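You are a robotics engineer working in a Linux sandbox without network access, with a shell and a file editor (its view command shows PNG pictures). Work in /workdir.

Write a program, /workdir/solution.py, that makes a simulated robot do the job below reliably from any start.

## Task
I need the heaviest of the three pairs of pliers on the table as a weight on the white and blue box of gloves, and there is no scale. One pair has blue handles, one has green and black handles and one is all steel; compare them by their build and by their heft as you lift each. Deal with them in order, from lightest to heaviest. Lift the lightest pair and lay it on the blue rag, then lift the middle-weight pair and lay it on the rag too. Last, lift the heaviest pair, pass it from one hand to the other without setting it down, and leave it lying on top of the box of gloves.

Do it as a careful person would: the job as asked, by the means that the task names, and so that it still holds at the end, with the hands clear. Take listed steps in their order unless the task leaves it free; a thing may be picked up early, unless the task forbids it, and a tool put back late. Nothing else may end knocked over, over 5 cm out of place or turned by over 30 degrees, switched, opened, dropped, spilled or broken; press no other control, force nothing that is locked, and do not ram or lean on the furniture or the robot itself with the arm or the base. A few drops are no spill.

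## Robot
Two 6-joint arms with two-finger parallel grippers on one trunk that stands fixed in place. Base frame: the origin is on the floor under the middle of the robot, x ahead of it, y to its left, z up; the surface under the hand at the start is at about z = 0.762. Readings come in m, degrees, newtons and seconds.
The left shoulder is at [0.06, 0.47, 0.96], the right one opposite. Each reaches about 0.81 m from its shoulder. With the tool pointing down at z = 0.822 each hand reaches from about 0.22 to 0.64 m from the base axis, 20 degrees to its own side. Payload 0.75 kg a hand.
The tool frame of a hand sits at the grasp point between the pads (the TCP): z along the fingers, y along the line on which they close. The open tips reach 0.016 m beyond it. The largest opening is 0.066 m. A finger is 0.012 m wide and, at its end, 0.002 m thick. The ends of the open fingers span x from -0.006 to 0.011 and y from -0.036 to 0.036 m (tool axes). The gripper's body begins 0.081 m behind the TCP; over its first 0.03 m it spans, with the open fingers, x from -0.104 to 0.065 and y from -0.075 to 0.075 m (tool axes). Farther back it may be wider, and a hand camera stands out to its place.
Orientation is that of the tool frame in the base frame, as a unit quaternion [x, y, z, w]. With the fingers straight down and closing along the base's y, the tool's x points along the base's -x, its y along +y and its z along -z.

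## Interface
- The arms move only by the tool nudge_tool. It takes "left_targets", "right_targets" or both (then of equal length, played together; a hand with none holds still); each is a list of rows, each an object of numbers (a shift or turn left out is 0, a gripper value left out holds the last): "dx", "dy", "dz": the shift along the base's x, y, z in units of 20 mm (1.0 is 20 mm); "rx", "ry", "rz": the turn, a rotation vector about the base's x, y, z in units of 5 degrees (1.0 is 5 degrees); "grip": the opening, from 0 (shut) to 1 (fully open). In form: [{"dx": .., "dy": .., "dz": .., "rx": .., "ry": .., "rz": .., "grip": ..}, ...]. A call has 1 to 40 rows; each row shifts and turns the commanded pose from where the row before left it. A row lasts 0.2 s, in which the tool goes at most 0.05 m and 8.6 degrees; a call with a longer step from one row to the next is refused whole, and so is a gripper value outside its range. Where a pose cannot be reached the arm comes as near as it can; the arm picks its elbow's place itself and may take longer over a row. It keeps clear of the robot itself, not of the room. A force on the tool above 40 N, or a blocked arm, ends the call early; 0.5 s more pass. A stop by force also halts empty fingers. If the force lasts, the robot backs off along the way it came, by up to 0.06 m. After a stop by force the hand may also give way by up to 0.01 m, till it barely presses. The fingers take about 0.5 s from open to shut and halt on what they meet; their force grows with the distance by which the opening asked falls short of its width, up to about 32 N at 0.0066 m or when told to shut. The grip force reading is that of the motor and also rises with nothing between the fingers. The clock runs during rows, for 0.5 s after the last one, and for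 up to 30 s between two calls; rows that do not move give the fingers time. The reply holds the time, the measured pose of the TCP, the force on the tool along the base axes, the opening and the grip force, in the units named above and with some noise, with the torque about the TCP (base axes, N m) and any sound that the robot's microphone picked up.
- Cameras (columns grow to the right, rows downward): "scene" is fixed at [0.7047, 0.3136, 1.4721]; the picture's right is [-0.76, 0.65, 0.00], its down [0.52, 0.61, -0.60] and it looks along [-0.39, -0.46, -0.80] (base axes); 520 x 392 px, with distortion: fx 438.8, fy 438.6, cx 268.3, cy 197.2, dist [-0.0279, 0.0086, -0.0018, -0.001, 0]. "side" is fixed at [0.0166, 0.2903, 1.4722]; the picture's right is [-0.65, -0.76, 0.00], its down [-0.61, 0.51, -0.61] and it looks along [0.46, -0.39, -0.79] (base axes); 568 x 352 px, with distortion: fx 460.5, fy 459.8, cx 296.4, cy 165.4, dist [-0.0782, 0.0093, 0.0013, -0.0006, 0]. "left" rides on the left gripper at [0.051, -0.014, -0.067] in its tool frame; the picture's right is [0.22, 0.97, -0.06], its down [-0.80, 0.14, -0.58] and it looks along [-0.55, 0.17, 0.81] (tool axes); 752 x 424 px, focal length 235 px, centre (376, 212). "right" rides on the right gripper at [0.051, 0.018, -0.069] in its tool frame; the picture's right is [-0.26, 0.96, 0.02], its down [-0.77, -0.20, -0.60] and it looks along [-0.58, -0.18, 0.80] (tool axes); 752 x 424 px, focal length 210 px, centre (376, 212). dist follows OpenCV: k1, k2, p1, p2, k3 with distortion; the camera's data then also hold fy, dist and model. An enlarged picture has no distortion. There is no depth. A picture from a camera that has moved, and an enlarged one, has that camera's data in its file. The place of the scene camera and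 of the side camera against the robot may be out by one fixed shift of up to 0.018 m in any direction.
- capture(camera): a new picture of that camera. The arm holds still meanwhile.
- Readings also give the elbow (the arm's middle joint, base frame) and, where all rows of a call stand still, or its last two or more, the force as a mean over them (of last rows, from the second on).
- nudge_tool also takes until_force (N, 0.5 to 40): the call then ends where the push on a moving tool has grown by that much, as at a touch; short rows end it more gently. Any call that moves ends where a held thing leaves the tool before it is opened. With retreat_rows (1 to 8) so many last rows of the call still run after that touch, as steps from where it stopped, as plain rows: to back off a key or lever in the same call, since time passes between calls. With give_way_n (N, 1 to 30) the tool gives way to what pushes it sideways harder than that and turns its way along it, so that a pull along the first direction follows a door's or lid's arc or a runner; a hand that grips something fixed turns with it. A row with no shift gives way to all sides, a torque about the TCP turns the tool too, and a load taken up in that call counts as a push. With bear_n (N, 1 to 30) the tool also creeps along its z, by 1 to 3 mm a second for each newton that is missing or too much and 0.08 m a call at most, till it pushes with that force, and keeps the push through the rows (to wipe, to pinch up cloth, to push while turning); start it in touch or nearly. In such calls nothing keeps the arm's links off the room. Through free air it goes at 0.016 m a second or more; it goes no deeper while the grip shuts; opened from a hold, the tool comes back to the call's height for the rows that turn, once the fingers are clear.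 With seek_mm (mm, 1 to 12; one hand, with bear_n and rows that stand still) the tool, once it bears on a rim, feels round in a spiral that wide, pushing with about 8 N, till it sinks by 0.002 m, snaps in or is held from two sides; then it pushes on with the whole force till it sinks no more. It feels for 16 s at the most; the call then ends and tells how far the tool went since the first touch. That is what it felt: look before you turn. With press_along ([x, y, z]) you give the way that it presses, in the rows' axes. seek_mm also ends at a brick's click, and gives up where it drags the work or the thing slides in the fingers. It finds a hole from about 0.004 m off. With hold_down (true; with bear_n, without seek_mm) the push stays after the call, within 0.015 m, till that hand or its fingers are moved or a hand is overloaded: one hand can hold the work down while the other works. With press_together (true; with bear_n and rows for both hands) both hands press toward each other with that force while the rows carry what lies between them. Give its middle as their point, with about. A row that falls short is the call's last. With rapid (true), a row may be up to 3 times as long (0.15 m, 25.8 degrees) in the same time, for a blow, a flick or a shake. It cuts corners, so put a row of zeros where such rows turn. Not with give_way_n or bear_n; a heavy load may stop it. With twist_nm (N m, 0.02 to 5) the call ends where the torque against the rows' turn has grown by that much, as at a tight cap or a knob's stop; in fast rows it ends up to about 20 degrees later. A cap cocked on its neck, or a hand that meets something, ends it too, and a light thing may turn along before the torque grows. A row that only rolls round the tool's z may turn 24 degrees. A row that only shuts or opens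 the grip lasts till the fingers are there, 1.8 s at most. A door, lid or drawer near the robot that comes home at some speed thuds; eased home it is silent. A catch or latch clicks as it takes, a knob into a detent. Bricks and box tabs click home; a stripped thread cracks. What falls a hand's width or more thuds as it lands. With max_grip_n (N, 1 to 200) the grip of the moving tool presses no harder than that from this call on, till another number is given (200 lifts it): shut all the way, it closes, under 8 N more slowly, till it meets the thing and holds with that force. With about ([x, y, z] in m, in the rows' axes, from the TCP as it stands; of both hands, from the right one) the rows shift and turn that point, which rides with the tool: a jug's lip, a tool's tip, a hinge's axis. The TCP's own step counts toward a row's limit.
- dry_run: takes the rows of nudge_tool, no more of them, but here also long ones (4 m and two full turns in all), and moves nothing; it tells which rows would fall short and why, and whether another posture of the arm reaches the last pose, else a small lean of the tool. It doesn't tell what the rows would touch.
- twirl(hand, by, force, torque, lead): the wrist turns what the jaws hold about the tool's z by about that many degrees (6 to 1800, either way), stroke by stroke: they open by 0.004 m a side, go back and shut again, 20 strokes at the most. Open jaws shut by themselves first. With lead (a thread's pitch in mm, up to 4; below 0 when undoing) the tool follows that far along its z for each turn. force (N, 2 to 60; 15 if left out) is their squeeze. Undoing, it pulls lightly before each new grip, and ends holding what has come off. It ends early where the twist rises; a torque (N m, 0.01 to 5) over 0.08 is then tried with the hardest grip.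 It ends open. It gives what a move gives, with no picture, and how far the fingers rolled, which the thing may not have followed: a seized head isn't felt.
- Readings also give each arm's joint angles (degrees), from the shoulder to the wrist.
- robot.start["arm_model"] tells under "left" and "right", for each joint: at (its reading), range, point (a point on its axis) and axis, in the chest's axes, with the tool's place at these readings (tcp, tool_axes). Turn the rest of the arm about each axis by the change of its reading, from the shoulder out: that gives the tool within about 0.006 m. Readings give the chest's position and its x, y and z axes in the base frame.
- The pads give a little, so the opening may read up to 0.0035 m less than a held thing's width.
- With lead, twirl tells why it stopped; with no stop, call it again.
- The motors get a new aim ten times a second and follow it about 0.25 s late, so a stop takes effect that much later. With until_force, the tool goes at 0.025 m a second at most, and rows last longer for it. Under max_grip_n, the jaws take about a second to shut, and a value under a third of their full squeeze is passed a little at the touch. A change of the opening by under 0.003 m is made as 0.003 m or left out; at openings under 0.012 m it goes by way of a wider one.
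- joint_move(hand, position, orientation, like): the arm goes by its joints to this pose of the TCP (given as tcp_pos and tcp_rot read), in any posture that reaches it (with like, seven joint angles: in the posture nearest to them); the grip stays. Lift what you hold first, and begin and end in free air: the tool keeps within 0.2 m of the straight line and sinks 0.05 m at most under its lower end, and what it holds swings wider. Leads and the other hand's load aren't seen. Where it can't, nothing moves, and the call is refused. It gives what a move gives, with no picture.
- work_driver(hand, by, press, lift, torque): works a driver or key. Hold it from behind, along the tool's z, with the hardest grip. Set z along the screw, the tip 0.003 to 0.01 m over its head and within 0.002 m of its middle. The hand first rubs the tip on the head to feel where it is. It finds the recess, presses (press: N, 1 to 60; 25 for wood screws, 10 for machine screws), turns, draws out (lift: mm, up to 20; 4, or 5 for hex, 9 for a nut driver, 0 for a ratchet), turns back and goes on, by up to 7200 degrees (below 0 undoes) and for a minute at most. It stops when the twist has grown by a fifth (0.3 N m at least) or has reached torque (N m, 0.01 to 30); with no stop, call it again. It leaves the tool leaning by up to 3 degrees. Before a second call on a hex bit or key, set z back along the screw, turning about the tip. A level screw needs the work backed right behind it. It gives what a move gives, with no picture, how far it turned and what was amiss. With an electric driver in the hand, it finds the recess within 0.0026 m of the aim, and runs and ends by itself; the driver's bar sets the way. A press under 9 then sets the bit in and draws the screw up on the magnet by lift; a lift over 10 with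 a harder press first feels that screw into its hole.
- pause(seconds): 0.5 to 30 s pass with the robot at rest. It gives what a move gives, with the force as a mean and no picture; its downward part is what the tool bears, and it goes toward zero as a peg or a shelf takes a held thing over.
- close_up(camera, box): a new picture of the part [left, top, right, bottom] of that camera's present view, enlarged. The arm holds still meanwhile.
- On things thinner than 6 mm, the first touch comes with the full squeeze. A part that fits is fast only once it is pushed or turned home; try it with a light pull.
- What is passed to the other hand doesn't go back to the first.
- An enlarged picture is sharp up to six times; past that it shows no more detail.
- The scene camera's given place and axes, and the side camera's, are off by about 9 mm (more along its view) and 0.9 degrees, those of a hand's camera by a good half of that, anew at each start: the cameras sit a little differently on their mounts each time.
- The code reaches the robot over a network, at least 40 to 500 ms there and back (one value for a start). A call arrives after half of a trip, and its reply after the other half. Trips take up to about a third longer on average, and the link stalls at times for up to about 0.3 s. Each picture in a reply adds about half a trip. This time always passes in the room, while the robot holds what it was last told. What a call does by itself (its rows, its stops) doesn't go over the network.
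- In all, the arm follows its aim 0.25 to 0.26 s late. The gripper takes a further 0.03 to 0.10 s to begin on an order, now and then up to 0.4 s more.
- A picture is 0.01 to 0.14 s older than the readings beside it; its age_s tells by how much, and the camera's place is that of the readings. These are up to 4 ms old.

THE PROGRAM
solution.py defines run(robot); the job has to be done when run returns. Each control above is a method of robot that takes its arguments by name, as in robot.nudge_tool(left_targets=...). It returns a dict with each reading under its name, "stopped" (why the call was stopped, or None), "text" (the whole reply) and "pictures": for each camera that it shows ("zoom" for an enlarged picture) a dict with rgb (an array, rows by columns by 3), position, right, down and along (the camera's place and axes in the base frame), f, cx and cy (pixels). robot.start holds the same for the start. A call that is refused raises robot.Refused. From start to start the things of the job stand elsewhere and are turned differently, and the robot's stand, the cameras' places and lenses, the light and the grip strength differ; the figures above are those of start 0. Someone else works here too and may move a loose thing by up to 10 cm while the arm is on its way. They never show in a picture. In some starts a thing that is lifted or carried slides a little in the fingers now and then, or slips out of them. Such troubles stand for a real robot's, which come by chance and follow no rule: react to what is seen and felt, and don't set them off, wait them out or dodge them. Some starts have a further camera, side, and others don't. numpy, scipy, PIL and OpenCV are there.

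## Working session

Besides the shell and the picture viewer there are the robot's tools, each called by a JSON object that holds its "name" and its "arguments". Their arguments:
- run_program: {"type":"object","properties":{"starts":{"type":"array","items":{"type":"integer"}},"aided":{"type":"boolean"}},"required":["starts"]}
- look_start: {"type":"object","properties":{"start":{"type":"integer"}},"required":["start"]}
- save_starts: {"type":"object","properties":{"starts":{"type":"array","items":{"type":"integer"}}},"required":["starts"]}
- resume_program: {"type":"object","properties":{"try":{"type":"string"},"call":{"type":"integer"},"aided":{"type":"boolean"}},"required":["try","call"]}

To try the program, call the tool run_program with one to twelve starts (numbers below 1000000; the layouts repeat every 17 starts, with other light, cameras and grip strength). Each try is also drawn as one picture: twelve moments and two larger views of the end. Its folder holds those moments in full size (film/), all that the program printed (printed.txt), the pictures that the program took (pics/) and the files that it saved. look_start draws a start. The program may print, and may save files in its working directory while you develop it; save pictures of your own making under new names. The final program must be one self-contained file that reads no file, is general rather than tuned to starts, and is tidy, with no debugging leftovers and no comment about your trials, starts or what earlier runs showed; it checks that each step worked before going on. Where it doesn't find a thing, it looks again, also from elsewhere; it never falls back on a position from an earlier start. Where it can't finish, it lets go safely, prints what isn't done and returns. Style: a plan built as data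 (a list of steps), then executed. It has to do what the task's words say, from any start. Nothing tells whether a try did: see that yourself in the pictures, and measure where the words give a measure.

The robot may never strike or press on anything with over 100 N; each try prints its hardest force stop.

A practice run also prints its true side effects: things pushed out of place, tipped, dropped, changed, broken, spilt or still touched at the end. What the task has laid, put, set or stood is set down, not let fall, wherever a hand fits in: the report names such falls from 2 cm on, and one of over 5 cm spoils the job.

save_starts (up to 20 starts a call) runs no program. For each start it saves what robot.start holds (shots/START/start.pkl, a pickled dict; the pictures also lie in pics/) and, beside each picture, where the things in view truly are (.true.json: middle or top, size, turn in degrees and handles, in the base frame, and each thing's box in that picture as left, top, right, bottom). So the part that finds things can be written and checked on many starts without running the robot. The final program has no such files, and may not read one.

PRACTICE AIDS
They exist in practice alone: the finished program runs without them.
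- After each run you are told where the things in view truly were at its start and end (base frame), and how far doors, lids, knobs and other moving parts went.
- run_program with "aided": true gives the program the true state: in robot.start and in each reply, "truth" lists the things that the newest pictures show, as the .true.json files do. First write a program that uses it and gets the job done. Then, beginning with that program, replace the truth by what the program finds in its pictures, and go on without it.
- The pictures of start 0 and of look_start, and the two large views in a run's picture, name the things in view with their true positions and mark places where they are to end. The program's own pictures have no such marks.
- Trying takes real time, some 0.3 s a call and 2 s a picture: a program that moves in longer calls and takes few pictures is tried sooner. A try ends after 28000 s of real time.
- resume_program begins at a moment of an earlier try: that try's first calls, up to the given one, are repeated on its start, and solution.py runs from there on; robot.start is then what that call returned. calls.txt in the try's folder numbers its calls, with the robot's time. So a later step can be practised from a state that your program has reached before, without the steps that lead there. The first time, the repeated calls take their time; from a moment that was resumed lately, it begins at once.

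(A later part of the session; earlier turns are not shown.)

View /workdir/v/m.png

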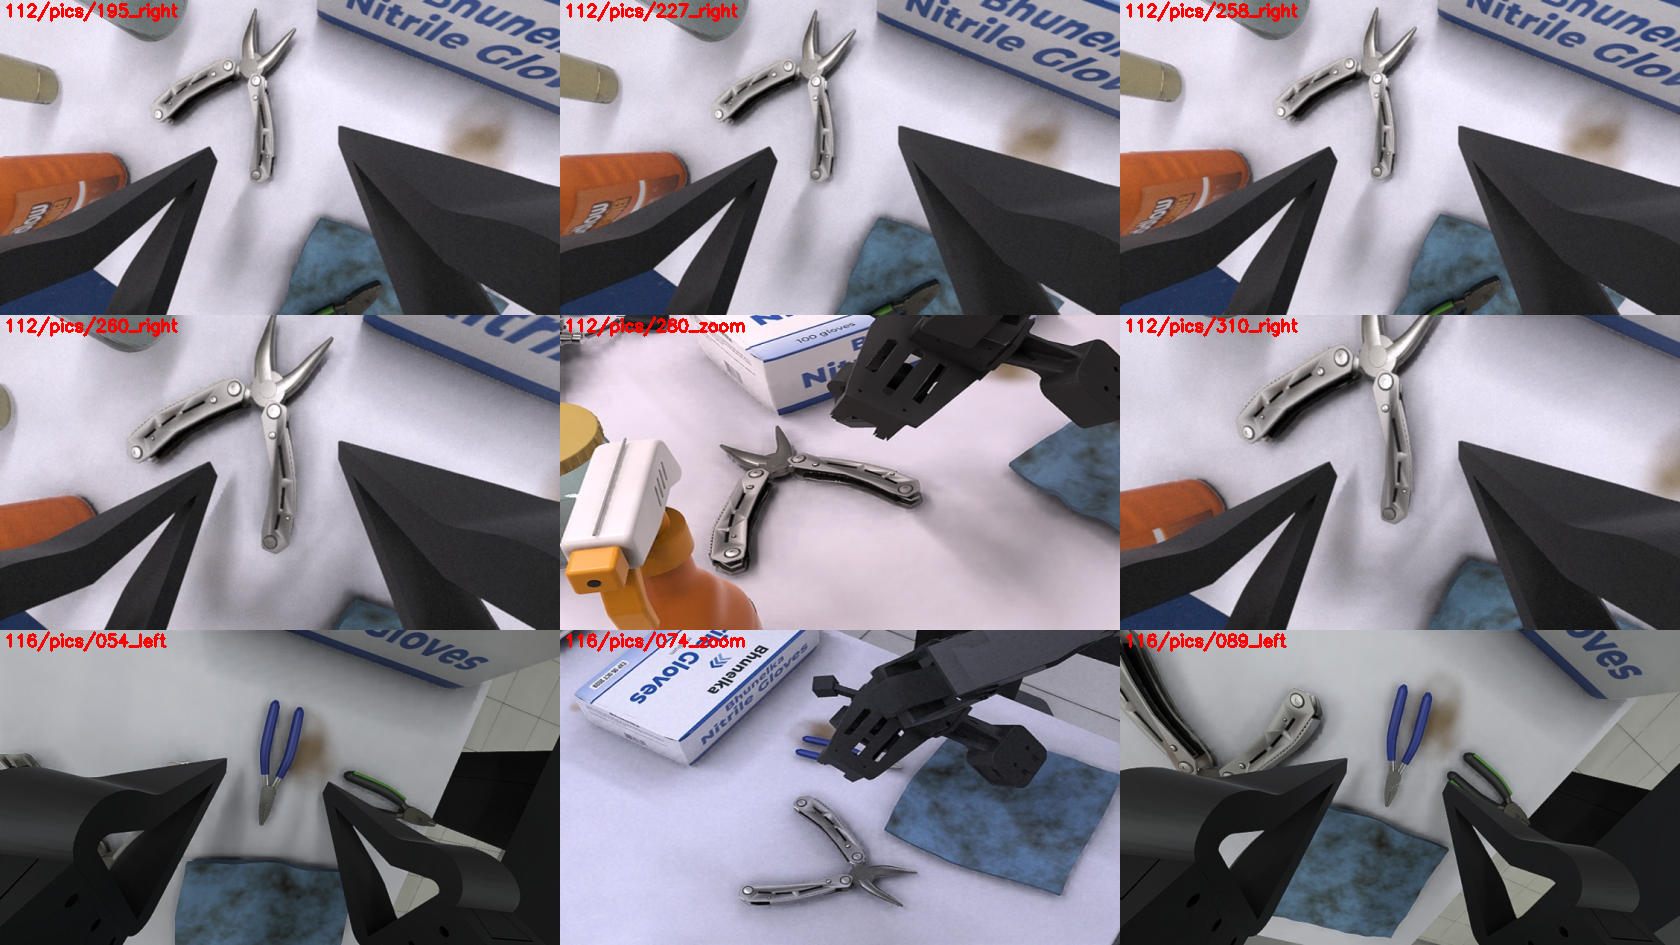

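```bash
cd /workdir && cmp solution.py v/sol_017.py && echo same; wc -l solution.py src/*.py; grep -n "def register" -A45 solution.py
```

```text
same
  2009 solution.py
    90 src/p0_head.py
   223 src/p1_shapes.py
   478 src/p2_vision.py
   244 src/p3_arm.py
   271 src/p4_world.py
   226 src/p5_choice.py
   495 src/p6_job.py
  4036 total
1700:    def register(self, arm, name, seen):
1701-        """Takes in what a hand has seen of a thing, if anything, and tells whether it lay as expected.
1702-        A small shift is put down to the arm's readings; a larger one is believed only if it is beyond doubt."""
1703-        world, known = self.world, self.world.things[name]
1704-        unmoved = bool(seen) and seen.lies_like(known)
1705-        if unmoved:
1706-            error = np.clip(known.middle - seen.middle, -READING_DRIFT, READING_DRIFT)
1707-            arm.error[:3] += error
1708-            world.note(name, seen.moved(shift(*error)))
1709-        elif seen and (min(seen.match, seen.shown) > 0.85 or world.times_refuted(name, known)):
1710-            world.note(name, seen.moved(shift(z=known.middle[2] - seen.middle[2])))
1711-        else:
1712-            world.refute(name)
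1713-        if name != BOX and not unmoved:
1714-            world.doubt(*PLIERS)
1715-        return unmoved
1716-
1717-    def approach(self, arm, name, aim):
1718-        """Closes in on a thing that lies on the table. Returns the aim in the base frame."""
1719-        world, find = self.world, find_near if name in PLIERS else find_support
1720-        seen = self.sight(arm, world.things[name], aim, find)
1721-        if seen and seen.lies_like(world.things[name]):
1722-            seen = self.close_in(arm, seen, aim, find)
1723-        if not self.register(arm, name, seen):
1724-            raise Trouble(f"the {name} did not show in the expected place")
1725-        goal = world.things[name].pose @ aim
1726-        if arm.leeway(goal) < 0:
1727-            raise Trouble(f"the {name} lay just beyond the reach of the {arm.side} hand")
1728-        return goal
1729-
1730-    def clasp(self, arm, thing, grip):
1731-        """Shuts the fingers and checks that the pliers are between them."""
1732-        arm.grip(0)
1733-        if not 0.65 * grip.width - 1 * MM < arm.opening < grip.width + 7 * MM:
1734-            raise Trouble(f"the fingers shut to {arm.opening / MM:.0f} mm instead of {grip.width / MM:.0f} mm")
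1735-        arm.load, arm.hold = replace(thing, pose=inverse(grip.pose), hinge=thing.hinge * abs(grip.half)), grip
1736-
1737-    def pick(self, name, arm, grip):
1738-        """Takes pliers up and feels their heft."""
1739-        world = self.world
1740-        self.park(self.other(arm))
1741-        arm.grip(FULL_OPENING)
1742-        hover = world.things[name].pose @ grip.entry @ shift(z=-HOVER)
1743-        self.go(arm, hover)
1744-        empty = None if name in self.hefts else arm.heft()
1745-        goal = self.approach(arm, name, grip.entry)
```

```bash
cd /workdir && cat build.sh && sed -n 1,80p solution.py
```

```text
#!/bin/bash
cd /workdir
if [ "$1" = final ]; then cat src/p*.py | grep -v '# DEV$' > solution.py; else cat src/p*.py dev_tail.py > solution.py; fi
python3 -c "import runpy; runpy.run_path('solution.py')" && wc -l solution.py
"""Sorts three pairs of pliers by weight: two go on the rag, the heaviest on the box of gloves.

The job is the list PLAN at the end of this file. Above it, in this order: the looks of the
things, seeing, the arms, the choice of grasps and paths, and the steps that the plan names.
Lengths are in metres and angles in radians, except in the drawings of the things (mm).
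Poses are 4 x 4 matrices in the base frame.
"""
from contextlib import suppress
from dataclasses import dataclass, field, replace
from functools import partial
from itertools import islice, product
from operator import itemgetter

import cv2
import numpy as np
from scipy import fft, ndimage
from scipy.optimize import least_squares
from scipy.spatial.transform import Rotation

MM = 0.001
DEG = np.pi / 180
UP = np.array([0.0, 0.0, 1.0])


class Trouble(Exception):
    """A step did not work out."""


# ---------------------------------------------------------------- poses

def shift(x=0.0, y=0.0, z=0.0):
    """A translation, or a stack of them for arrays."""
    offset = np.stack(np.broadcast_arrays(x, y, z), -1)
    pose = np.tile(np.eye(4), offset.shape[:-1] + (1, 1))
    pose[..., :3, 3] = offset
    return pose


def turn(axis, angle):
    """A rotation about "x", "y" or "z", or a stack of them for an array of angles."""
    i, j = {"x": (1, 2), "y": (2, 0), "z": (0, 1)}[axis]
    pose = np.tile(np.eye(4), np.shape(angle) + (1, 1))
    pose[..., i, i] = pose[..., j, j] = np.cos(angle)
    pose[..., j, i] = np.sin(angle)
    pose[..., i, j] = -np.sin(angle)
    return pose


def inverse(pose):
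    return np.linalg.inv(pose)


def carry(pose, points):
    """Points given in the frame of a pose (or of each of a stack), in the outer frame."""
    return points @ np.swapaxes(pose[..., :3, :3], -1, -2) + pose[..., None, :3, 3]


def nudged(pose, step):
    """The pose shifted by step[:3] and turned about its own origin by the vector step[3:]."""
    new = pose.copy()
    new[:3, 3] += step[:3]
    new[:3, :3] = Rotation.from_rotvec(step[3:]).as_matrix() @ pose[:3, :3]
    return new


def step_between(start, goal):
    """The step for which nudged(start, step) is the goal."""
    spin = Rotation.from_matrix(goal[:3, :3] @ start[:3, :3].T).as_rotvec()
    return np.r_[goal[:3, 3] - start[:3, 3], spin]


def heading(pose):
    return np.arctan2(pose[..., 1, 0], pose[..., 0, 0])


def length(vectors):
    return np.linalg.norm(vectors, axis=-1)


def unit(vectors):
```

```bash
cd /workdir && cat src/p4_world.py
```

```text
# ---------------------------------------------------------------- room to move

@dataclass
class Solid:
    """An upright block with rounded corners; without length and width, a cylinder."""
    pose: np.ndarray
    half: tuple = (0.0, 0.0)
    radius: float = 0.0
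    bottom: float = -1.0
    top: float = 0.0

    def gap(self, balls):
        local = carry(inverse(self.pose), balls[..., :3])
        beside = length(np.maximum(abs(local[..., :2]) - self.half, 0)) - self.radius
        beyond = np.maximum(local[..., 2] - self.top, self.bottom - local[..., 2])
        inside = np.minimum(np.maximum(beside, beyond), 0)
        return (np.hypot(np.maximum(beside, 0), np.maximum(beyond, 0)) + inside - balls[..., 3]).min(-1)


HALF_SIDES = {BOX: np.array([107.5, 61]) * MM, RAG: np.array([79, 79]) * MM}
TRUNK = Solid(shift(), half=(0.17, 0.62), top=0.85)


@dataclass
class Bystander:
    """A tall thing to stay clear of: rings (height and radius in mm) that show in its colour, and its bulk."""
    colour: str
    rings: list
    solids: list


SPRAY_BOTTLE = Bystander(
    "orange", [(8, 24), (80, 26), (110, 21), (130, 14), (148, 12), (170, 15)],
    [Solid(shift(), radius=0.041, top=0.095), Solid(shift(), radius=0.031, top=0.12),
     Solid(shift(), radius=0.02, top=0.19), Solid(shift(), radius=0.046, bottom=0.156, top=0.226),
     Solid(shift(), radius=0.06, bottom=0.2, top=0.226)])
JAR = Bystander("yellow", [(100, 20), (100, 38), (89, 38)], [Solid(shift(), radius=0.041, top=0.103)])


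def gap_between(balls, others):
    """The least gap between each stack of balls and the other balls."""
    apart = length(balls[..., :, None, :3] - others[..., None, :, :3])
    return (apart - balls[..., :, None, 3] - others[..., None, :, 3]).min((-1, -2))


@dataclass
class World:
    """What is known of the table and of the things on it. "missing" tells where to look for a thing
    that has to be found anew; "homes" are places where pliers lay at first."""
    table: float
    things: dict = field(default_factory=dict)
    missing: dict = field(default_factory=dict)
    homes: list = field(default_factory=list)
    bystanders: list = field(default_factory=list)
    tried_grips: list = field(default_factory=list)
    refuted: list = field(default_factory=list)

    def note(self, name, sighting):
        self.things[name] = sighting
        self.missing.pop(name, None)
        print('   note', name, sighting.pose[:3, 3], round(heading(sighting.pose) / DEG), 'size %.3f hinge %.0f m %.2f sh %.2f' % (sighting.size, sighting.hinge / DEG, sighting.match, sighting.shown))  # DEV

    def doubt(self, *names):
        self.missing.update({name: self.things[name].middle for name in names if name in self.things})

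    def refute(self, name):
        """Notes that a sighting of a thing led nowhere, so that it is believed less the next time."""
        self.refuted.append((name, self.things[name]))
        self.doubt(name)

    def times_refuted(self, name, seen):
        return sum(name == other and seen.lies_like(wrong) for other, wrong in self.refuted)

    def credit(self, name, seen):
        """How far a sighting of a missing thing is to be believed, on the scale of its match."""
        as_before = name in self.things and seen.lies_like(self.things[name])
        strayed = ramp(length(seen.middle - self.missing[name]), 0.15, 0.3) if self.homes else 0
        taken = name in PLIERS and self.room_among_pliers(seen.balls_in_place(), name) < -4 * MM
        return (seen.match * ramp(seen.shown, 0.2, 0.8) + 0.3 * as_before
                - 0.3 * np.sqrt(self.times_refuted(name, seen)) - 0.12 * strayed - 0.12 * taken)

    def inside(self, support, points):
        """How far points are inside the outline of the rag or of the box."""
        under = self.things[support]
        local = (points - under.pose[:3, 3]) @ under.pose[:3, :2]
        return (HALF_SIDES[support] * under.size - abs(local)).min(-1)

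    def shows_on_box(self, view, seen):
        sight = view.eye - seen.middle
        return self.inside(BOX, seen.middle + sight * (self.things[BOX].middle[2] - seen.middle[2]) / sight[2]) > 0

    def sightings(self, name, view, centre):
        """Batches of possible sightings of a thing: where it was, on the box, on the table around the centre."""
        if name in self.things:
            yield [refine(self.things[name], [view], slide=8 * MM, rounds=16)]
        may_be_on_box = name in PLIERS and bool(self.homes)
        if may_be_on_box:
            for batch in sightings_on_plane(name, [view], self.things[BOX].middle, 0.13):
                yield [seen for seen in batch if self.shows_on_box(view, seen)]
        for batch in sightings_on_plane(name, [view], centre, 0.25):
            yield [seen for seen in batch if not (may_be_on_box and self.shows_on_box(view, seen))]

    def find(self, name, view, centre):
        """The credit and the sighting of what looks most like a missing thing in a view."""
        best = 0, None
        for batch in self.sightings(name, view, centre):
            best = max([best, *((self.credit(name, seen), seen) for seen in batch)], key=itemgetter(0))
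            if best[0] > CLEAR_MATCH:
                break
        print('   find', name, round(best[0], 2), best[1] and best[1].middle)  # DEV
        return best

    def find_bystanders(self, views, centre):
        """Places the spray bottle and the jar, if they stand anywhere near the centre."""
        x, y = np.array(list(product(*2 * [np.arange(-0.45, 0.45, 0.006)]))).T
        feet = shift(centre[0] + x, centre[1] + y, self.table)[np.hypot(x, y) < 0.45]
        self.bystanders = []
        for kind in (SPRAY_BOTTLE, JAR):
            marks = np.concatenate([level_with(z, circle(0, 0, radius)[:-1:3]) for z, radius in kind.rings])
            found, seen = 0, 0.5
            for view in views:
                pixels = view.project(carry(feet, marks * MM))
                found += sample(view.map(kind.colour), *pixels).mean(1)
                seen += sample(view.clear, *pixels).mean(1)
            score = found / seen
            if score.max() > 0.3:
                foot = feet[score > 0.95 * score.max()].mean(0)
                self.bystanders += [replace(solid, pose=foot) for solid in kind.solids]
                print('   bystander', kind.colour, round(score.max(), 2), foot[:2, 3])  # DEV

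    def room(self, balls, mind_box=True):
        """The least gap between each stack of balls and anything tall."""
        solids = [TRUNK, *self.bystanders]
        if mind_box and BOX in self.things:
            box = self.things[BOX]
            solids.append(Solid(box.pose, HALF_SIDES[BOX] * box.size, top=box.thickness))
        return np.min([solid.gap(balls) for solid in solids], 0)

    def height(self, balls):
        return (balls[..., 2] - balls[..., 3]).min(-1) - self.table

    def room_among_pliers(self, balls, but):
        others = [self.things[name].balls_in_place() for name in PLIERS if name != but and name in self.things]
        return gap_between(balls, np.concatenate(others)) if others else np.ones(balls.shape[:-2])

    def room_beside_rag(self, balls, poses):
        """The gap between the rag's edge and each stack of balls, where its pose is off the rag."""
        rag = self.things[RAG]
        cloth = Solid(rag.pose, HALF_SIDES[RAG] * rag.size, top=2 * rag.thickness)
        return np.where(self.inside(RAG, poses[:, :3, 3]) > 0, np.inf, cloth.gap(balls))

    def rests_on(self, name, support):
        """Whether the pliers lie well inside the top of the rag or of the box."""
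        middle = self.things[name].middle
        print('   rests', name, self.inside(support, middle), middle[2] - self.things[support].middle[2])  # DEV
        return self.inside(support, middle) > 0.022 and abs(middle[2] - self.things[support].middle[2]) < 0.035


class BareTable:
    """A map of the table's free top around the rag: what most views show as an unbroken pale surface."""
    CELL, REACH = 0.003, 0.42

    def __init__(self, views, rag_pose):
        marks = np.arange(-self.REACH, self.REACH, self.CELL)
        self.corner = rag_pose[:2, 3] - self.REACH
        self.points = np.dstack([*np.meshgrid(marks, marks), np.zeros(2 * marks.shape)]) + rag_pose[:3, 3]
        beyond_rag = (abs(carry(inverse(rag_pose), self.points)[..., :2]) - HALF_SIDES[RAG]).max(-1)
        votes = np.zeros(beyond_rag.shape)
        for view in views:
            pixels = view.project(self.points)
            top, shown = blur(sample(blur(view.image, 1), *pixels), 0.7), sample(view.clear, *pixels) > 0.99
            plain = shown & (top.min(2) > 0.55) & (np.hypot(*np.gradient(top, axis=(0, 1))).max(2) < 0.022)
            labels = ndimage.label(ndimage.binary_opening(plain, iterations=2))[0]
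            beside_rag = labels[(abs(beyond_rag - 0.02) < 0.006) & (labels > 0)]
            votes += np.isin(labels, beside_rag) - 0.45 * shown
        self.margins = ndimage.distance_transform_edt(np.pad(votes[1:-1, 1:-1] > 0, 1)).astype(np.float32) * self.CELL

    def places(self):
        return self.points[::5, ::5, :2][self.margins[::5, ::5] > 0.03]

    def margin(self, balls):
        cells = (balls[..., :2] - self.corner) / self.CELL
        return (ndimage.map_coordinates(self.margins, cells.T[::-1], order=1).T - balls[..., 3]).min(-1)


def shortfall(value, wanted, least):
    """A cost that is 0 from the wanted value up, 1 at the least, and prohibitive below that."""
    return np.where(value < least, np.inf, ramp(value, wanted, least) ** 2)


def travel(start, goal):
    return (abs(goal - start) * (1, 1, 1, 0.5, 0.5, 0.4)).sum(-1)


def ways_between(arm, start, end):
    """Ever wider ways between two postures, as lists of postures. A load is first tried near the straight
    line, which keeps it over the table."""
    random = np.random.default_rng(0)
    here, there = arm.pose_for(np.array([start, end]))[:, :3, 3]

    def detours(scales, straight):
        for scale in scales:
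            shares = np.array([0.25, 0.5, 0.75]) if straight else random.uniform((0, 0.6), (0.4, 1))
            poses = arm.pose_for(start + np.outer(shares, end - start))
            if straight:
                poses[:, :3, 3] = here + np.outer(shares, there - here)
            swerve = random.normal((-0.3, 0, 0.7), 0.4) + random.normal(0, 0.25, (len(shares), 3))
            poses[:, :3, 3] += scale * swerve
            if arm.leeway(poses).min() >= 0:
                yield [start, *arm.angles_for(poses), end]

    if arm.load:
        yield from (way for way in detours(np.linspace(0, 0.1, 40), True)
                    if sum(map(travel, way, way[1:])) < 1.3 * travel(start, end) + 0.2)
    yield [start, end]
    yield from detours(np.linspace(0.02, 0.25, 150), False)


def route(arm, goal, world, other, floor=0.05):
    """Poses that take an arm and its load to the goal, clear of the things and the other arm."""
    start, end = arm.angles_for(arm.pose), arm.angles_for(goal)
    obstacle = other.balls(other.pose, other.opening)
    if other.load:
        obstacle = np.r_[obstacle, placed(other.pose, other.load.balls_in_place())]

    def spare(angles):
        poses = arm.pose_for(angles)
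        balls = arm.balls(poses, arm.opening)
        if arm.load:
            balls = np.concatenate([balls, placed(poses, arm.load.balls_in_place())], -2)
        return np.stack([world.room(balls) - 0.035, gap_between(balls, obstacle) - 0.04,
                         world.height(balls) - floor], -1)

    def leg(a, b):
        return np.linspace(a, b, int(travel(a, b) / (4 * DEG)) + 2)[1:]

    needed = np.minimum(0, spare(np.array([start, end]))) - 3 * MM
    best = -np.inf, None
    for way in ways_between(arm, start, end):
        angles = np.concatenate(list(map(leg, way, way[1:])))
        near = ramp(np.array([travel(start, angles), travel(end, angles)]), 0.6, 0.1)[..., None]
        best = max(best, ((spare(angles) - (needed[:, None] * near).min(0)).min(), angles), key=itemgetter(0))
        if best[0] >= 0:
            break
    if arm.load: print('   route', len(way), round(best[0], 3), arm.pose_for(best[1])[:, :3, 3].min(0), arm.pose_for(best[1])[:, :3, 3].max(0), 'elbow', np.round(best[1][[0, best[1][:, 2].argmin(), -1], 2] / DEG))  # DEV
    if best[0] < -0.015:
        raise Trouble(f"no free way for the {arm.side} arm")
    return arm.pose_for(best[1])


def viewpoint(arm, window, spot, radius, heights, world, avoid=()):
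    """A pose from which the hand's camera sees a patch of the table as squarely as it can."""
    steps = np.array([-0.45, -0.35, -0.26, -0.18, -0.11, -0.05, 0, 0.05, 0.11, 0.18, 0.26, 0.35, 0.45])
    x, y, z, way, lean = np.array(list(product(
        steps[steps < 0.12], steps, heights, np.arange(-150, 151, 30) * DEG, np.array([-12, 0, 14, 28]) * DEG))).T
    poses = shift(spot[0] + x, spot[1] + y, world.table + z) @ turn("z", way) @ turn("y", -lean) @ DOWN
    poses = poses[(arm.leeway(poses) > 8 * DEG) & (poses[:, 0, 3] > 0.24)]
    if not len(poses):
        return None, np.inf
    marks = np.r_[level_with(spot[2], circle(*spot[:2], radius)[:-1:2]), [spot] * 3]
    shown = sample(window.clear, *window.project(carry(inverse(poses), marks))).mean(1)
    sight = (poses @ arm.mount)[:, :3, 3] - spot
    cost = (6 * (1 - shown) + 1.5 * np.arccos(unit(sight)[:, 2]) ** 2 + 3 * length(sight)
            + 0.3 * travel(arm.angles_for(arm.pose), arm.angles_for(poses)) + 0.6 * arm.stretch(poses))
    for place in avoid:
        cost += 5 * ramp(length(poses[:, :3, 3] - place), 0.12, 0.04)
    best = np.argsort(cost)[:600]
    cost = cost[best] + shortfall(world.room(arm.balls(poses[best], FULL_OPENING)), 0.07, 0.04)
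    return poses[best[cost.argmin()]], cost.min()
```

```bash
cd /workdir && cat src/p6_job.py
```

```text
# ---------------------------------------------------------------- the steps

SEARCH_OFFSETS = [(0, 0), (0.17, 0), (-0.08, -0.2), (-0.08, 0.2), (0.14, -0.27), (0.14, 0.27)]
LOOKOUTS = np.array([(0, 0, -HOVER), (0, 0.07, -0.11), (0, -0.07, -0.11), (0.06, 0, -0.13)])
READING_DRIFT = np.array([0.02, 0.02, 0.05])  # how far a hand's error may change with its posture
HEFT_DOUBT = 2.0  # newtons that the friction in the joints may feign


class Job:
    """The robot with what it knows. The steps of the plan can be repeated after a mishap: each one first
    makes up for what is no longer so, such as pliers that have slipped out of the hand."""

    def __init__(self, robot):
        readings, pictures = dict(robot.start), robot.start["pictures"]
        self.arms = [Arm(robot, side, readings) for side in ("left", "right")]
        self.cameras = [FixedCamera(robot, name) for name in ("scene", "side") if name in pictures]
        self.windows = {arm: arm.view(pictures[arm.side], shift()) for arm in self.arms}
        self.world = World(table=0.762)
        self.overviews = {}
        self.lookouts = []
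        self.order = []
        self.hefts = {}
        self.carried = None
        self.taker = None

    def other(self, arm):
        return self.arms[1 - self.arms.index(arm)]

    def nearest_first(self, spot):
        return sorted(self.arms, key=lambda arm: length(arm.linkage.shoulder - spot))

    @property
    def holder(self):
        return next((arm for arm in self.arms if arm.load), None)

    def go(self, arm, goal, floor=0.045):
        arm.follow(route(arm, goal, self.world, self.other(arm), floor))
        arm.settle(goal)

    def park(self, arm):
        rest = shift(0.3, 0.95 * arm.linkage.shoulder[1], self.world.table + 0.27) @ DOWN
        if length(step_between(arm.pose, rest)[:3]) > 0.04:
            self.go(arm, rest, floor=0.13)

    # ---- finding things

    def look_from_above(self, arm, spot, heights, floor):
        """Takes a hand to a new place from which it sees a spot; tells whether there is one."""
        pose, cost = viewpoint(arm, self.windows[arm], spot, 0.14, heights, self.world, self.lookouts[-6:])
        print('   viewpoint', arm.side, cost)  # DEV
        if cost < 9:
            self.park(self.other(arm))
            self.go(arm, pose, floor)
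            self.lookouts.append(pose[:3, 3])
        return cost < 9

    def looks(self, spot):
        """Ever new views around a spot, with their centres: by the fixed cameras, then by the hands."""
        for offset in SEARCH_OFFSETS:
            centre = np.r_[spot[:2] + offset, self.world.table]
            yield from ((view, centre) for camera in self.cameras if (view := camera.view_of(centre, 0.2)))
            for arm in self.nearest_first(centre):
                if self.look_from_above(arm, centre, (0.27,) if not self.order else (0.2, 0.27), floor=0.15):
                    if not arm.load:
                        arm.grip(FULL_OPENING)
                    yield arm.view(), centre

    def locate(self, *names):
        """Looks for those of the things that are missing. The more views show nothing better,
        the sooner a less than clear sighting is believed."""
        world = self.world
        while wanted := [name for name in names if name in world.missing]:
            spot, best = world.missing[wanted[0]], dict.fromkeys(world.missing, (0, None))
            wanted = {name for name in wanted if length(world.missing[name] - spot) < 0.08}
            for count, (view, centre) in enumerate(self.looks(spot)):
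                for name in list(world.missing):
                    credit, seen = best[name] = max(best[name], world.find(name, view, centre), key=itemgetter(0))
                    if credit > max(GOOD_MATCH, CLEAR_MATCH - 0.08 * (count + 1)):
                        world.note(name, seen)
                wanted &= world.missing.keys()
                if not wanted:
                    break
            else:
                raise Trouble("found no " + " and no ".join(wanted))

    def glimpse_rag(self):
        """About where the rag lies."""
        table = self.world.table
        spots = [rough_rag(camera.whole_view(), table) for camera in self.cameras]
        spots += [rough_rag(arm.view(), table) for arm in self.arms]
        more = (rough_rag(view, table) for view, _ in self.looks(np.array([0.42, 0, table])))
        spots = [spot for spot in spots if spot] or list(islice(filter(None, more), 1))
        if not spots:
            raise Trouble(f"found no {RAG}")
        return min(np.array(spots), key=lambda spot: length(spots - spot).sum())

    def calibrate(self, arm, spot):
        """Finds the errors of an arm's readings from three views of the rag."""
        world = self.world
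        arm.error[:] = 0
        self.look_from_above(arm, spot, (0.27,), floor=0.2)
        pose, shots = arm.pose, [(arm.picture(), arm.angles_for(arm.pose))]
        inward = unit((arm.linkage.shoulder - pose[:3, 3]) * (1, 1, 0))
        for aside in (0.06, -0.06):
            self.go(arm, shift(*(0.045 * inward + aside * np.cross(UP, inward))) @ pose, floor=0.2)
            shots.append((arm.picture(), arm.angles_for(arm.pose)))

        def views():
            return [arm.view(picture, arm.pose_for(angles)) for picture, angles in shots]

        arm.find_fingers([picture for picture, _ in shots])
        arm.error[3:], level = true_lean(views(), spot[2])
        seen = find_on_plane(RAG, views(), (*spot[:2], level - SHAPES[RAG][0].level), 0.15)
        if not seen or abs(level - spot[2]) > 0.05 or length(arm.error[3:]) > 11 * DEG:
            arm.error[:] = 0
            raise Trouble(f"the {arm.side} hand got no good views of the {RAG}")
        known = world.things.setdefault(RAG, seen)
        world.table = known.pose[2, 3]
        arm.error[:3] = known.pose[:3, 3] - seen.pose[:3, 3]
        if length(arm.error[:2]) > 0.035:
            arm.error[:2] = 0
            world.note(RAG, seen.moved(shift(*arm.error[:3])))
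        self.overviews[arm] = views()
        print('calibrated', arm.side, arm.error / np.repeat([MM, DEG], 3), world.table)  # DEV

    def survey(self):
        """Calibrates the arms and the cameras on the rag and finds all things."""
        world, spot = self.world, self.glimpse_rag()
        for arm in self.arms:
            if arm not in self.overviews:
                self.calibrate(arm, spot)
                self.lookouts.clear()
        for arm in self.arms:
            self.park(arm)
        self.cameras.sort(key=lambda camera: not camera.align(RAG, world.things[RAG]))
        overviews = [*self.overviews.values(), *([camera.whole_view()] for camera in self.cameras)]
        rag_foot = world.missing[BOX] = world.things[RAG].pose[:3, 3]
        box = surest([seen for views in overviews if (seen := find_on_plane(BOX, views, rag_foot, 0.5))], 0.7)
        if box:
            world.note(BOX, box)
        self.locate(BOX)
        centre = (rag_foot + world.things[BOX].pose[:3, 3]) / 2
        world.find_bystanders(sum(overviews, []), centre)
        world.missing.update(dict.fromkeys(PLIERS, centre))
        self.locate(*PLIERS)
        world.homes = [world.things[name].middle for name in PLIERS]

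    def rank(self):
        """Orders the pliers by their build, from the least bulk to the most."""
        self.order = sorted(PLIERS, key=lambda name: (self.world.things[name].balls()[:, 3] ** 3).sum())
        print("From lightest to heaviest by build:", ", ".join(self.order))

    # ---- handling things

    def sight(self, arm, thing, aim, find):
        """Looks for a thing from above a pose in its frame, and from beside that if it does not show."""
        for number, stand in enumerate(thing.pose @ aim @ shift(*LOOKOUTS.T)):
            balls = arm.balls(stand, arm.opening)
            if number == 0 or min(arm.leeway(stand), self.world.room(balls), self.world.height(balls)) > 0.04:
                self.go(arm, stand)
                if seen := find(thing, arm.view()):
                    return seen
        return None

    def close_in(self, arm, thing, aim, find):
        """Brings a hand to just short of a pose in a thing's frame, by sight. Returns the thing as last seen."""
        for _ in range(3):
            if not thing or arm.leeway(thing.pose @ aim) < 0:
                break
            goal = thing.pose @ aim @ shift(z=-0.032)
            if length(step_between(arm.pose, goal)[:3]) < 0.012:
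                break
            if length((inverse(goal) @ arm.pose)[:2, 3]) > 0.03:
                self.go(arm, thing.pose @ aim @ shift(z=-HOVER))
            arm.engaged = True
            arm.settle(goal, within=4 * MM, pace=0.6)
            view = arm.view()
            seen = find(thing, view)
            if seen or not arm.load or refine(thing, [view], rounds=0).shown > 0.35:
                thing = seen
        return thing

    def register(self, arm, name, seen):
        """Takes in what a hand has seen of a thing, if anything, and tells whether it lay as expected.
        A small shift is put down to the arm's readings; a larger one is believed only if it is beyond doubt."""
        world, known = self.world, self.world.things[name]
        unmoved = bool(seen) and seen.lies_like(known)
        if unmoved:
            error = np.clip(known.middle - seen.middle, -READING_DRIFT, READING_DRIFT)
            arm.error[:3] += error
            world.note(name, seen.moved(shift(*error)))
        elif seen and (min(seen.match, seen.shown) > 0.85 or world.times_refuted(name, known)):
            world.note(name, seen.moved(shift(z=known.middle[2] - seen.middle[2])))
        else:
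            world.refute(name)
        if name != BOX and not unmoved:
            world.doubt(*PLIERS)
        print('   error', arm.side, arm.error[:3] / MM)  # DEV
        return unmoved

    def approach(self, arm, name, aim):
        """Closes in on a thing that lies on the table. Returns the aim in the base frame."""
        world, find = self.world, find_near if name in PLIERS else find_support
        seen = self.sight(arm, world.things[name], aim, find)
        if seen and seen.lies_like(world.things[name]):
            seen = self.close_in(arm, seen, aim, find)
        if not self.register(arm, name, seen):
            raise Trouble(f"the {name} did not show in the expected place")
        goal = world.things[name].pose @ aim
        if arm.leeway(goal) < 0:
            raise Trouble(f"the {name} lay just beyond the reach of the {arm.side} hand")
        return goal

    def clasp(self, arm, thing, grip):
        """Shuts the fingers and checks that the pliers are between them."""
        arm.grip(0)
        print('   clasp', arm.opening, round(grip.width, 4), arm.read('gripper_force'))  # DEV
        if not 0.65 * grip.width - 1 * MM < arm.opening < grip.width + 7 * MM:
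            raise Trouble(f"the fingers shut to {arm.opening / MM:.0f} mm instead of {grip.width / MM:.0f} mm")
        arm.load, arm.hold = replace(thing, pose=inverse(grip.pose), hinge=thing.hinge * abs(grip.half)), grip

    def pick(self, name, arm, grip):
        """Takes pliers up and feels their heft."""
        world = self.world
        self.park(self.other(arm))
        arm.grip(FULL_OPENING)
        hover = world.things[name].pose @ grip.entry @ shift(z=-HOVER)
        self.go(arm, hover)
        empty = None if name in self.hefts else arm.heft()
        goal = self.approach(arm, name, grip.entry)
        thing = world.things[name]
        world.doubt(name)
        world.tried_grips.append(grip.entry)
        arm.grip(grip.opening)
        if not arm.feel_down(goal, thing.thickness + 4 * MM):
            raise Trouble(f"the fingers did not meet the table beside the {name}")
        if world.inside(RAG, goal[:3, 3]) > -0.01:
            arm.lift_off()
        self.clasp(arm, thing, grip)
        self.carried = name
        del world.things[name], world.missing[name]
        arm.glide(shift(z=0.02) @ arm.pose @ shift(z=-0.01), pace=0.4)
        arm.back_off(0.02)
        arm.settle(hover, pace=0.5)
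        if not arm.sees_load() and not world.times_refuted(name, thing):
            self.release(arm, goal)
            world.refute(name)
            world.doubt(*PLIERS)
            raise Trouble(f"what the hand had caught did not look like the {name}")
        world.tried_grips.clear()
        if empty is not None:
            self.compare_heft(name, arm.heft() - empty)

    def compare_heft(self, name, heft):
        """Holds the heft of the pliers against that of the lighter-built ones lifted before."""
        agrees = all(heft > earlier - HEFT_DOUBT for earlier in self.hefts.values())
        self.hefts[name] = heft
        print(f"Heft of the {name}: about {heft:.1f} N, which {'fits' if agrees else 'does not fit'} their build.")

    def review_load(self, arm):
        """Sees how the pliers sit in the fingers; tells whether they have shifted there."""
        load = arm.load.moved(arm.pose)
        seen = arm.sees_load() or load
        turned = length(step_between(load.pose, seen.pose)[3:]) + abs(seen.hinge - load.hinge) / 2
        shifted = length(seen.middle - load.middle) > 7 * MM or turned > 10 * DEG
        if shifted:
            arm.load = seen.moved(inverse(arm.pose))
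        return shifted

    def place_for(self, arm, spots):
        """The pose in which a hand leaves its load at the best of the spots: as it sits in the fingers,
        or else as it was taken, so that the support presses it square again."""
        for grip_pose in (inverse(arm.load.pose), arm.hold.pose):
            pose = best_spot(arm, grip_pose, arm.hold.width, spots, self.world, self.carried)[1]
            if pose is not None:
                return pose
        raise Trouble(f"the {arm.side} hand reaches no place for the {self.carried}")

    def carry_over(self, arm, spots_for):
        """Takes the load to above the best spot for it, and returns the hand's pose for leaving it there."""
        self.review_load(arm)
        for _ in range(3):
            goal = self.place_for(arm, spots_for(arm.load))
            self.park(self.other(arm))
            self.go(arm, goal @ shift(z=-HOVER))
            if not self.review_load(arm):
                break
        return goal

    def release(self, arm, goal):
        """Lowers the pliers until they rest, lets go and backs off."""
        arm.engaged = True
        if not arm.feel_down(goal, 16 * MM):
            self.world.doubt(RAG, BOX)
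            raise Trouble(f"the {self.carried} met no support at the expected height")
        self.world.note(self.carried, arm.load.moved(arm.pose).laid_flat(arm.pose[2, 3]))
        arm.load = None
        arm.grip(arm.opening + 12 * MM)
        arm.back_off(HOVER)
        arm.grip(FULL_OPENING)

    def confirm(self, arm, name, support=None):
        """Sees where pliers that a hand has just left really lie."""
        world, picture = self.world, arm.picture()
        world.doubt(name)
        if not support or self.register(arm, support, find_support(world.things[support], arm.view(picture))):
            if seen := find_near(world.things[name], arm.view(picture)):
                world.note(name, seen)
        self.locate(name, support)

    def free_spots(self, name, next_arms):
        """Maps the bare table. Returns a function that gives the spots on it for the pliers."""
        rag = self.world.things[RAG]
        for arm in self.arms:
            self.park(arm)
        views = [camera.whole_view() for camera in self.cameras]
        views += [arm.view() for arm in self.arms if self.look_from_above(arm, rag.middle + (0.1, 0, 0), (0.3,), 0.15)]
        np.save('bare.npy', BareTable(views, rag.pose).margins)  # DEV
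        return partial(spots_on_table, BareTable(views, rag.pose), next_arms, self.world, name)

    def set_down(self, arm, spots_for):
        """Lays the load on the bare table."""
        self.release(arm, self.carry_over(arm, spots_for))
        self.confirm(arm, self.carried)

    def bring_within_reach(self, name, arms):
        """Shifts pliers to a place on the table from which one of the arms can take them."""
        spots_for = self.free_spots(name, arms)
        choice = choose_take(self.arms, self.world, name, spots_for(self.world.things[name]))
        if not choice:
            self.world.refute(name)
            raise Trouble(f"no hand can take the {name} where they are to go")
        print(f"Shifting the {name} on the table, to where the next hand can reach them.")
        self.pick(name, *choice)
        self.set_down(choice[0], spots_for)

    def lift_with(self, arms, name, support):
        """Lifts pliers if one of the arms can take them to the support; tells whether they are in hand."""
        if not self.holder:
            world = self.world
            self.locate(name, support)
            if choice := choose_take(arms, world, name, spots_on(support, world, name, world.things[name])):
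                self.pick(name, *choice)
        return bool(self.holder)

    def lift(self, rank, support):
        """Lifts pliers with a hand that can lay them on the support."""
        name = self.order[rank]
        if not self.lift_with(self.arms, name, support):
            self.bring_within_reach(name, self.nearest_first(self.world.things[support].middle)[:1])
            if not self.lift_with(self.arms, name, support):
                raise Trouble(f"no hand can take the {name} to the {support}")

    def lift_to_pass(self, rank, support):
        """Lifts pliers with a hand whose partner can take them over and lay them on the support."""
        name, shifted = self.order[rank], False
        while not self.holder:
            self.locate(name, support)
            choice, givers = choose_take_to_pass(self.arms, self.world, name, support)
            if choice:
                self.pick(name, *choice)
            elif shifted or not givers:
                raise Trouble(f"no hand can take the {name} so as to pass them on")
            else:
                self.bring_within_reach(name, givers)
                shifted = True

    def hold_out(self, giver, support):
        """Holds the pliers out to the other hand, wide open. Returns the grip for that hand."""
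        taker = self.other(giver)
        self.review_load(giver)
        for _ in range(3):
            choice = choose_meeting(giver, taker, self.world, self.carried, support)
            if not choice:
                break
            self.park(taker)
            self.go(giver, choice[0])
            self.review_load(giver)
            if giver.load.hinge > -10 * DEG and partners(giver.load, giver.hold, [(0, choice[1])]):
                return choice[1]
        self.set_down(giver, self.free_spots(self.carried, [giver]))
        raise Trouble("the hands could not meet with this grip")

    def hand_over(self, rank, support):
        """One hand holds the pliers up by a handle; the other takes the other handle from behind."""
        if self.taker:
            return
        self.lift_to_pass(rank, support)
        giver, taker = self.holder, self.other(self.holder)
        grip = self.hold_out(giver, support)
        taker.grip(FULL_OPENING)
        find = partial(find_near, tip=4 * DEG)
        seen = self.sight(taker, giver.load.from_behind().moved(giver.pose), grip.pose, find)
        seen = self.close_in(taker, seen, grip.pose, find)
        self.world.tried_grips.append(grip.entry)
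        if not seen or seen.hinge < -12 * DEG or taker.leeway(seen.pose @ grip.pose) < 0:
            raise Trouble(f"the {taker.side} hand did not see the free handle within its reach")
        seen = seen.hinged(0.0, grip.half)
        taker.grip(grip.opening)
        taker.settle(seen.pose @ grip.pose @ shift(z=-0.027), within=3 * MM, tries=6, pace=0.3)
        taker.settle(seen.pose @ grip.pose, within=2.5 * MM, tries=4, pace=0.3)
        self.clasp(taker, seen, grip)
        self.world.tried_grips.clear()
        self.taker, giver.load, giver.engaged, taker.engaged = taker, None, True, False
        giver.grip(giver.opening + 14 * MM)
        giver.back_off(HOVER)

    def regain(self, rank, support):
        """Gets pliers back into the hand that is to lay them, should it have lost them."""
        if rank != HEAVIEST:
            self.lift(rank, support)
        elif not (self.taker and self.lift_with([self.taker], self.order[rank], support)):
            self.taker = None
            self.hand_over(rank, support)

    def lay(self, rank, support):
        """Lays the pliers on the support and sees that they stay there."""
        self.regain(rank, support)
        name, world, arm = self.order[rank], self.world, self.holder
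        self.locate(support)
        goal = self.carry_over(arm, partial(spots_on, support, world, name))
        self.release(arm, self.approach(arm, support, inverse(world.things[support].pose) @ goal))
        self.confirm(arm, name, support)
        if not world.rests_on(name, support):
            raise Trouble(f"the {name} did not come to lie on the {support}")

    def finish(self, *supports):
        """Takes the hands away and checks that each pair still lies on its support."""
        for arm in self.arms:
            self.park(arm)
        self.world.doubt(*self.order, *supports)
        self.locate(*self.order, *supports)
        for rank, support in enumerate(supports):
            if not self.world.rests_on(self.order[rank], support):
                self.lay(rank, support)
                raise Trouble(f"the {self.order[rank]} had to be laid on the {support} again")

    def recover(self):
        """After a mishap: sees what the hands still hold, and draws back those that are close to something."""
        for arm in self.arms:
            with suppress(Trouble):
                arm.send([{}])
            if arm.lost_at is not None:
                self.world.doubt(*PLIERS)
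                self.world.missing[self.carried], arm.lost_at = arm.lost_at, None
        for arm in self.arms:
            if arm.engaged:
                if not arm.load:
                    arm.grip(arm.opening + 14 * MM)
                arm.back_off(0.06)

    def give_up(self):
        """Lays down what a hand still holds and takes the hands clear, as far as that can be done."""
        for _ in range(3):
            with suppress(Trouble):
                self.recover()
                if arm := self.holder:
                    self.set_down(arm, self.free_spots(self.carried, [arm]))
        for arm in self.arms:
            with suppress(Trouble):
                self.park(arm)


LIGHTEST, MIDDLE, HEAVIEST = range(3)
ATTEMPTS = 8
PLAN = [
    ("find the things", Job.survey),
    ("compare the pliers by their build", Job.rank),
    ("lift the lightest pliers", Job.lift, LIGHTEST, RAG),
    ("lay the lightest pliers on the rag", Job.lay, LIGHTEST, RAG),
    ("lift the middle-weight pliers", Job.lift, MIDDLE, RAG),
    ("lay the middle-weight pliers on the rag", Job.lay, MIDDLE, RAG),
    ("lift the heaviest pliers", Job.lift_to_pass, HEAVIEST, BOX),
    ("pass the heaviest pliers to the other hand", Job.hand_over, HEAVIEST, BOX),
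    ("lay the heaviest pliers on the box of gloves", Job.lay, HEAVIEST, BOX),
    ("take the hands clear and check the result", Job.finish, RAG, RAG, BOX),
]


def run(robot):
    job = Job(robot)
    for number, (text, action, *arguments) in enumerate(PLAN):
        for attempt in range(ATTEMPTS):
            try:
                if attempt:
                    job.recover()
                action(job, *arguments)
                print(f"Done: {text}.")
                break
            except (Trouble, robot.Refused) as trouble:
                print(f"While trying to {text}: {trouble}.")
        else:
            job.give_up()
            print("Not done:", "; ".join(step[0] for step in PLAN[number:]) + ".")
            return
```

```bash
cd /workdir && ls; ls tries 2>/dev/null | tail -20; cat sm.sh sh.sh
```

```text
an1.py
an2.py
an3.py
an4.py
an5.py
an6.py
build.sh
dev_drop.py
dev_move.py
dev_tail.py
e1.py
e2.py
e3.py
e4.py
e5.py
ed.py
exp1.py
exp2.py
fe.py
fingerfit.py
jt.py
lib0.py
lk.py
lk2.py
mont.py
off.py
pc.py
pics
runs
sh.sh
shots
sm.sh
solution.py
src
start0
summ.py
summ2.py
t1.py
t10.py
t11.py
t12.py
t13.py
t14.py
t15.py
t16.py
t17.py
t18.py
t19.py
t2.py
t20.py
t21.py
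t22.py
t23.py
t24.py
t25.py
t26.py
t27.py
t28.py
t29.py
t3.py
t30.py
t31.py
t32.py
t33.py
t4.py
t5.py
t6.py
t7.py
t8.py
t9.py
tr.py
v
#!/bin/bash
for d in runs/$1*; do echo "== $d: $(grep Heft $d/dev.txt | sed 's/.*about //; s/ N, which//; s/ their build.//; s/ fits//' | tr '\n' ' ') $(grep 'real s' $d/dev.txt)"; grep 'While\|Not done\|Shifting' $d/dev.txt | sed 's/While trying to //' | cut -c1-170; done
#!/bin/bash
awk -F'[][]' -v a=$3 -v b=$4 '$2>=a && $2<=b' runs/$1_start$2/dev.txt | grep -v "heft\|${5:-settle}" | cut -c1-200; echo
```

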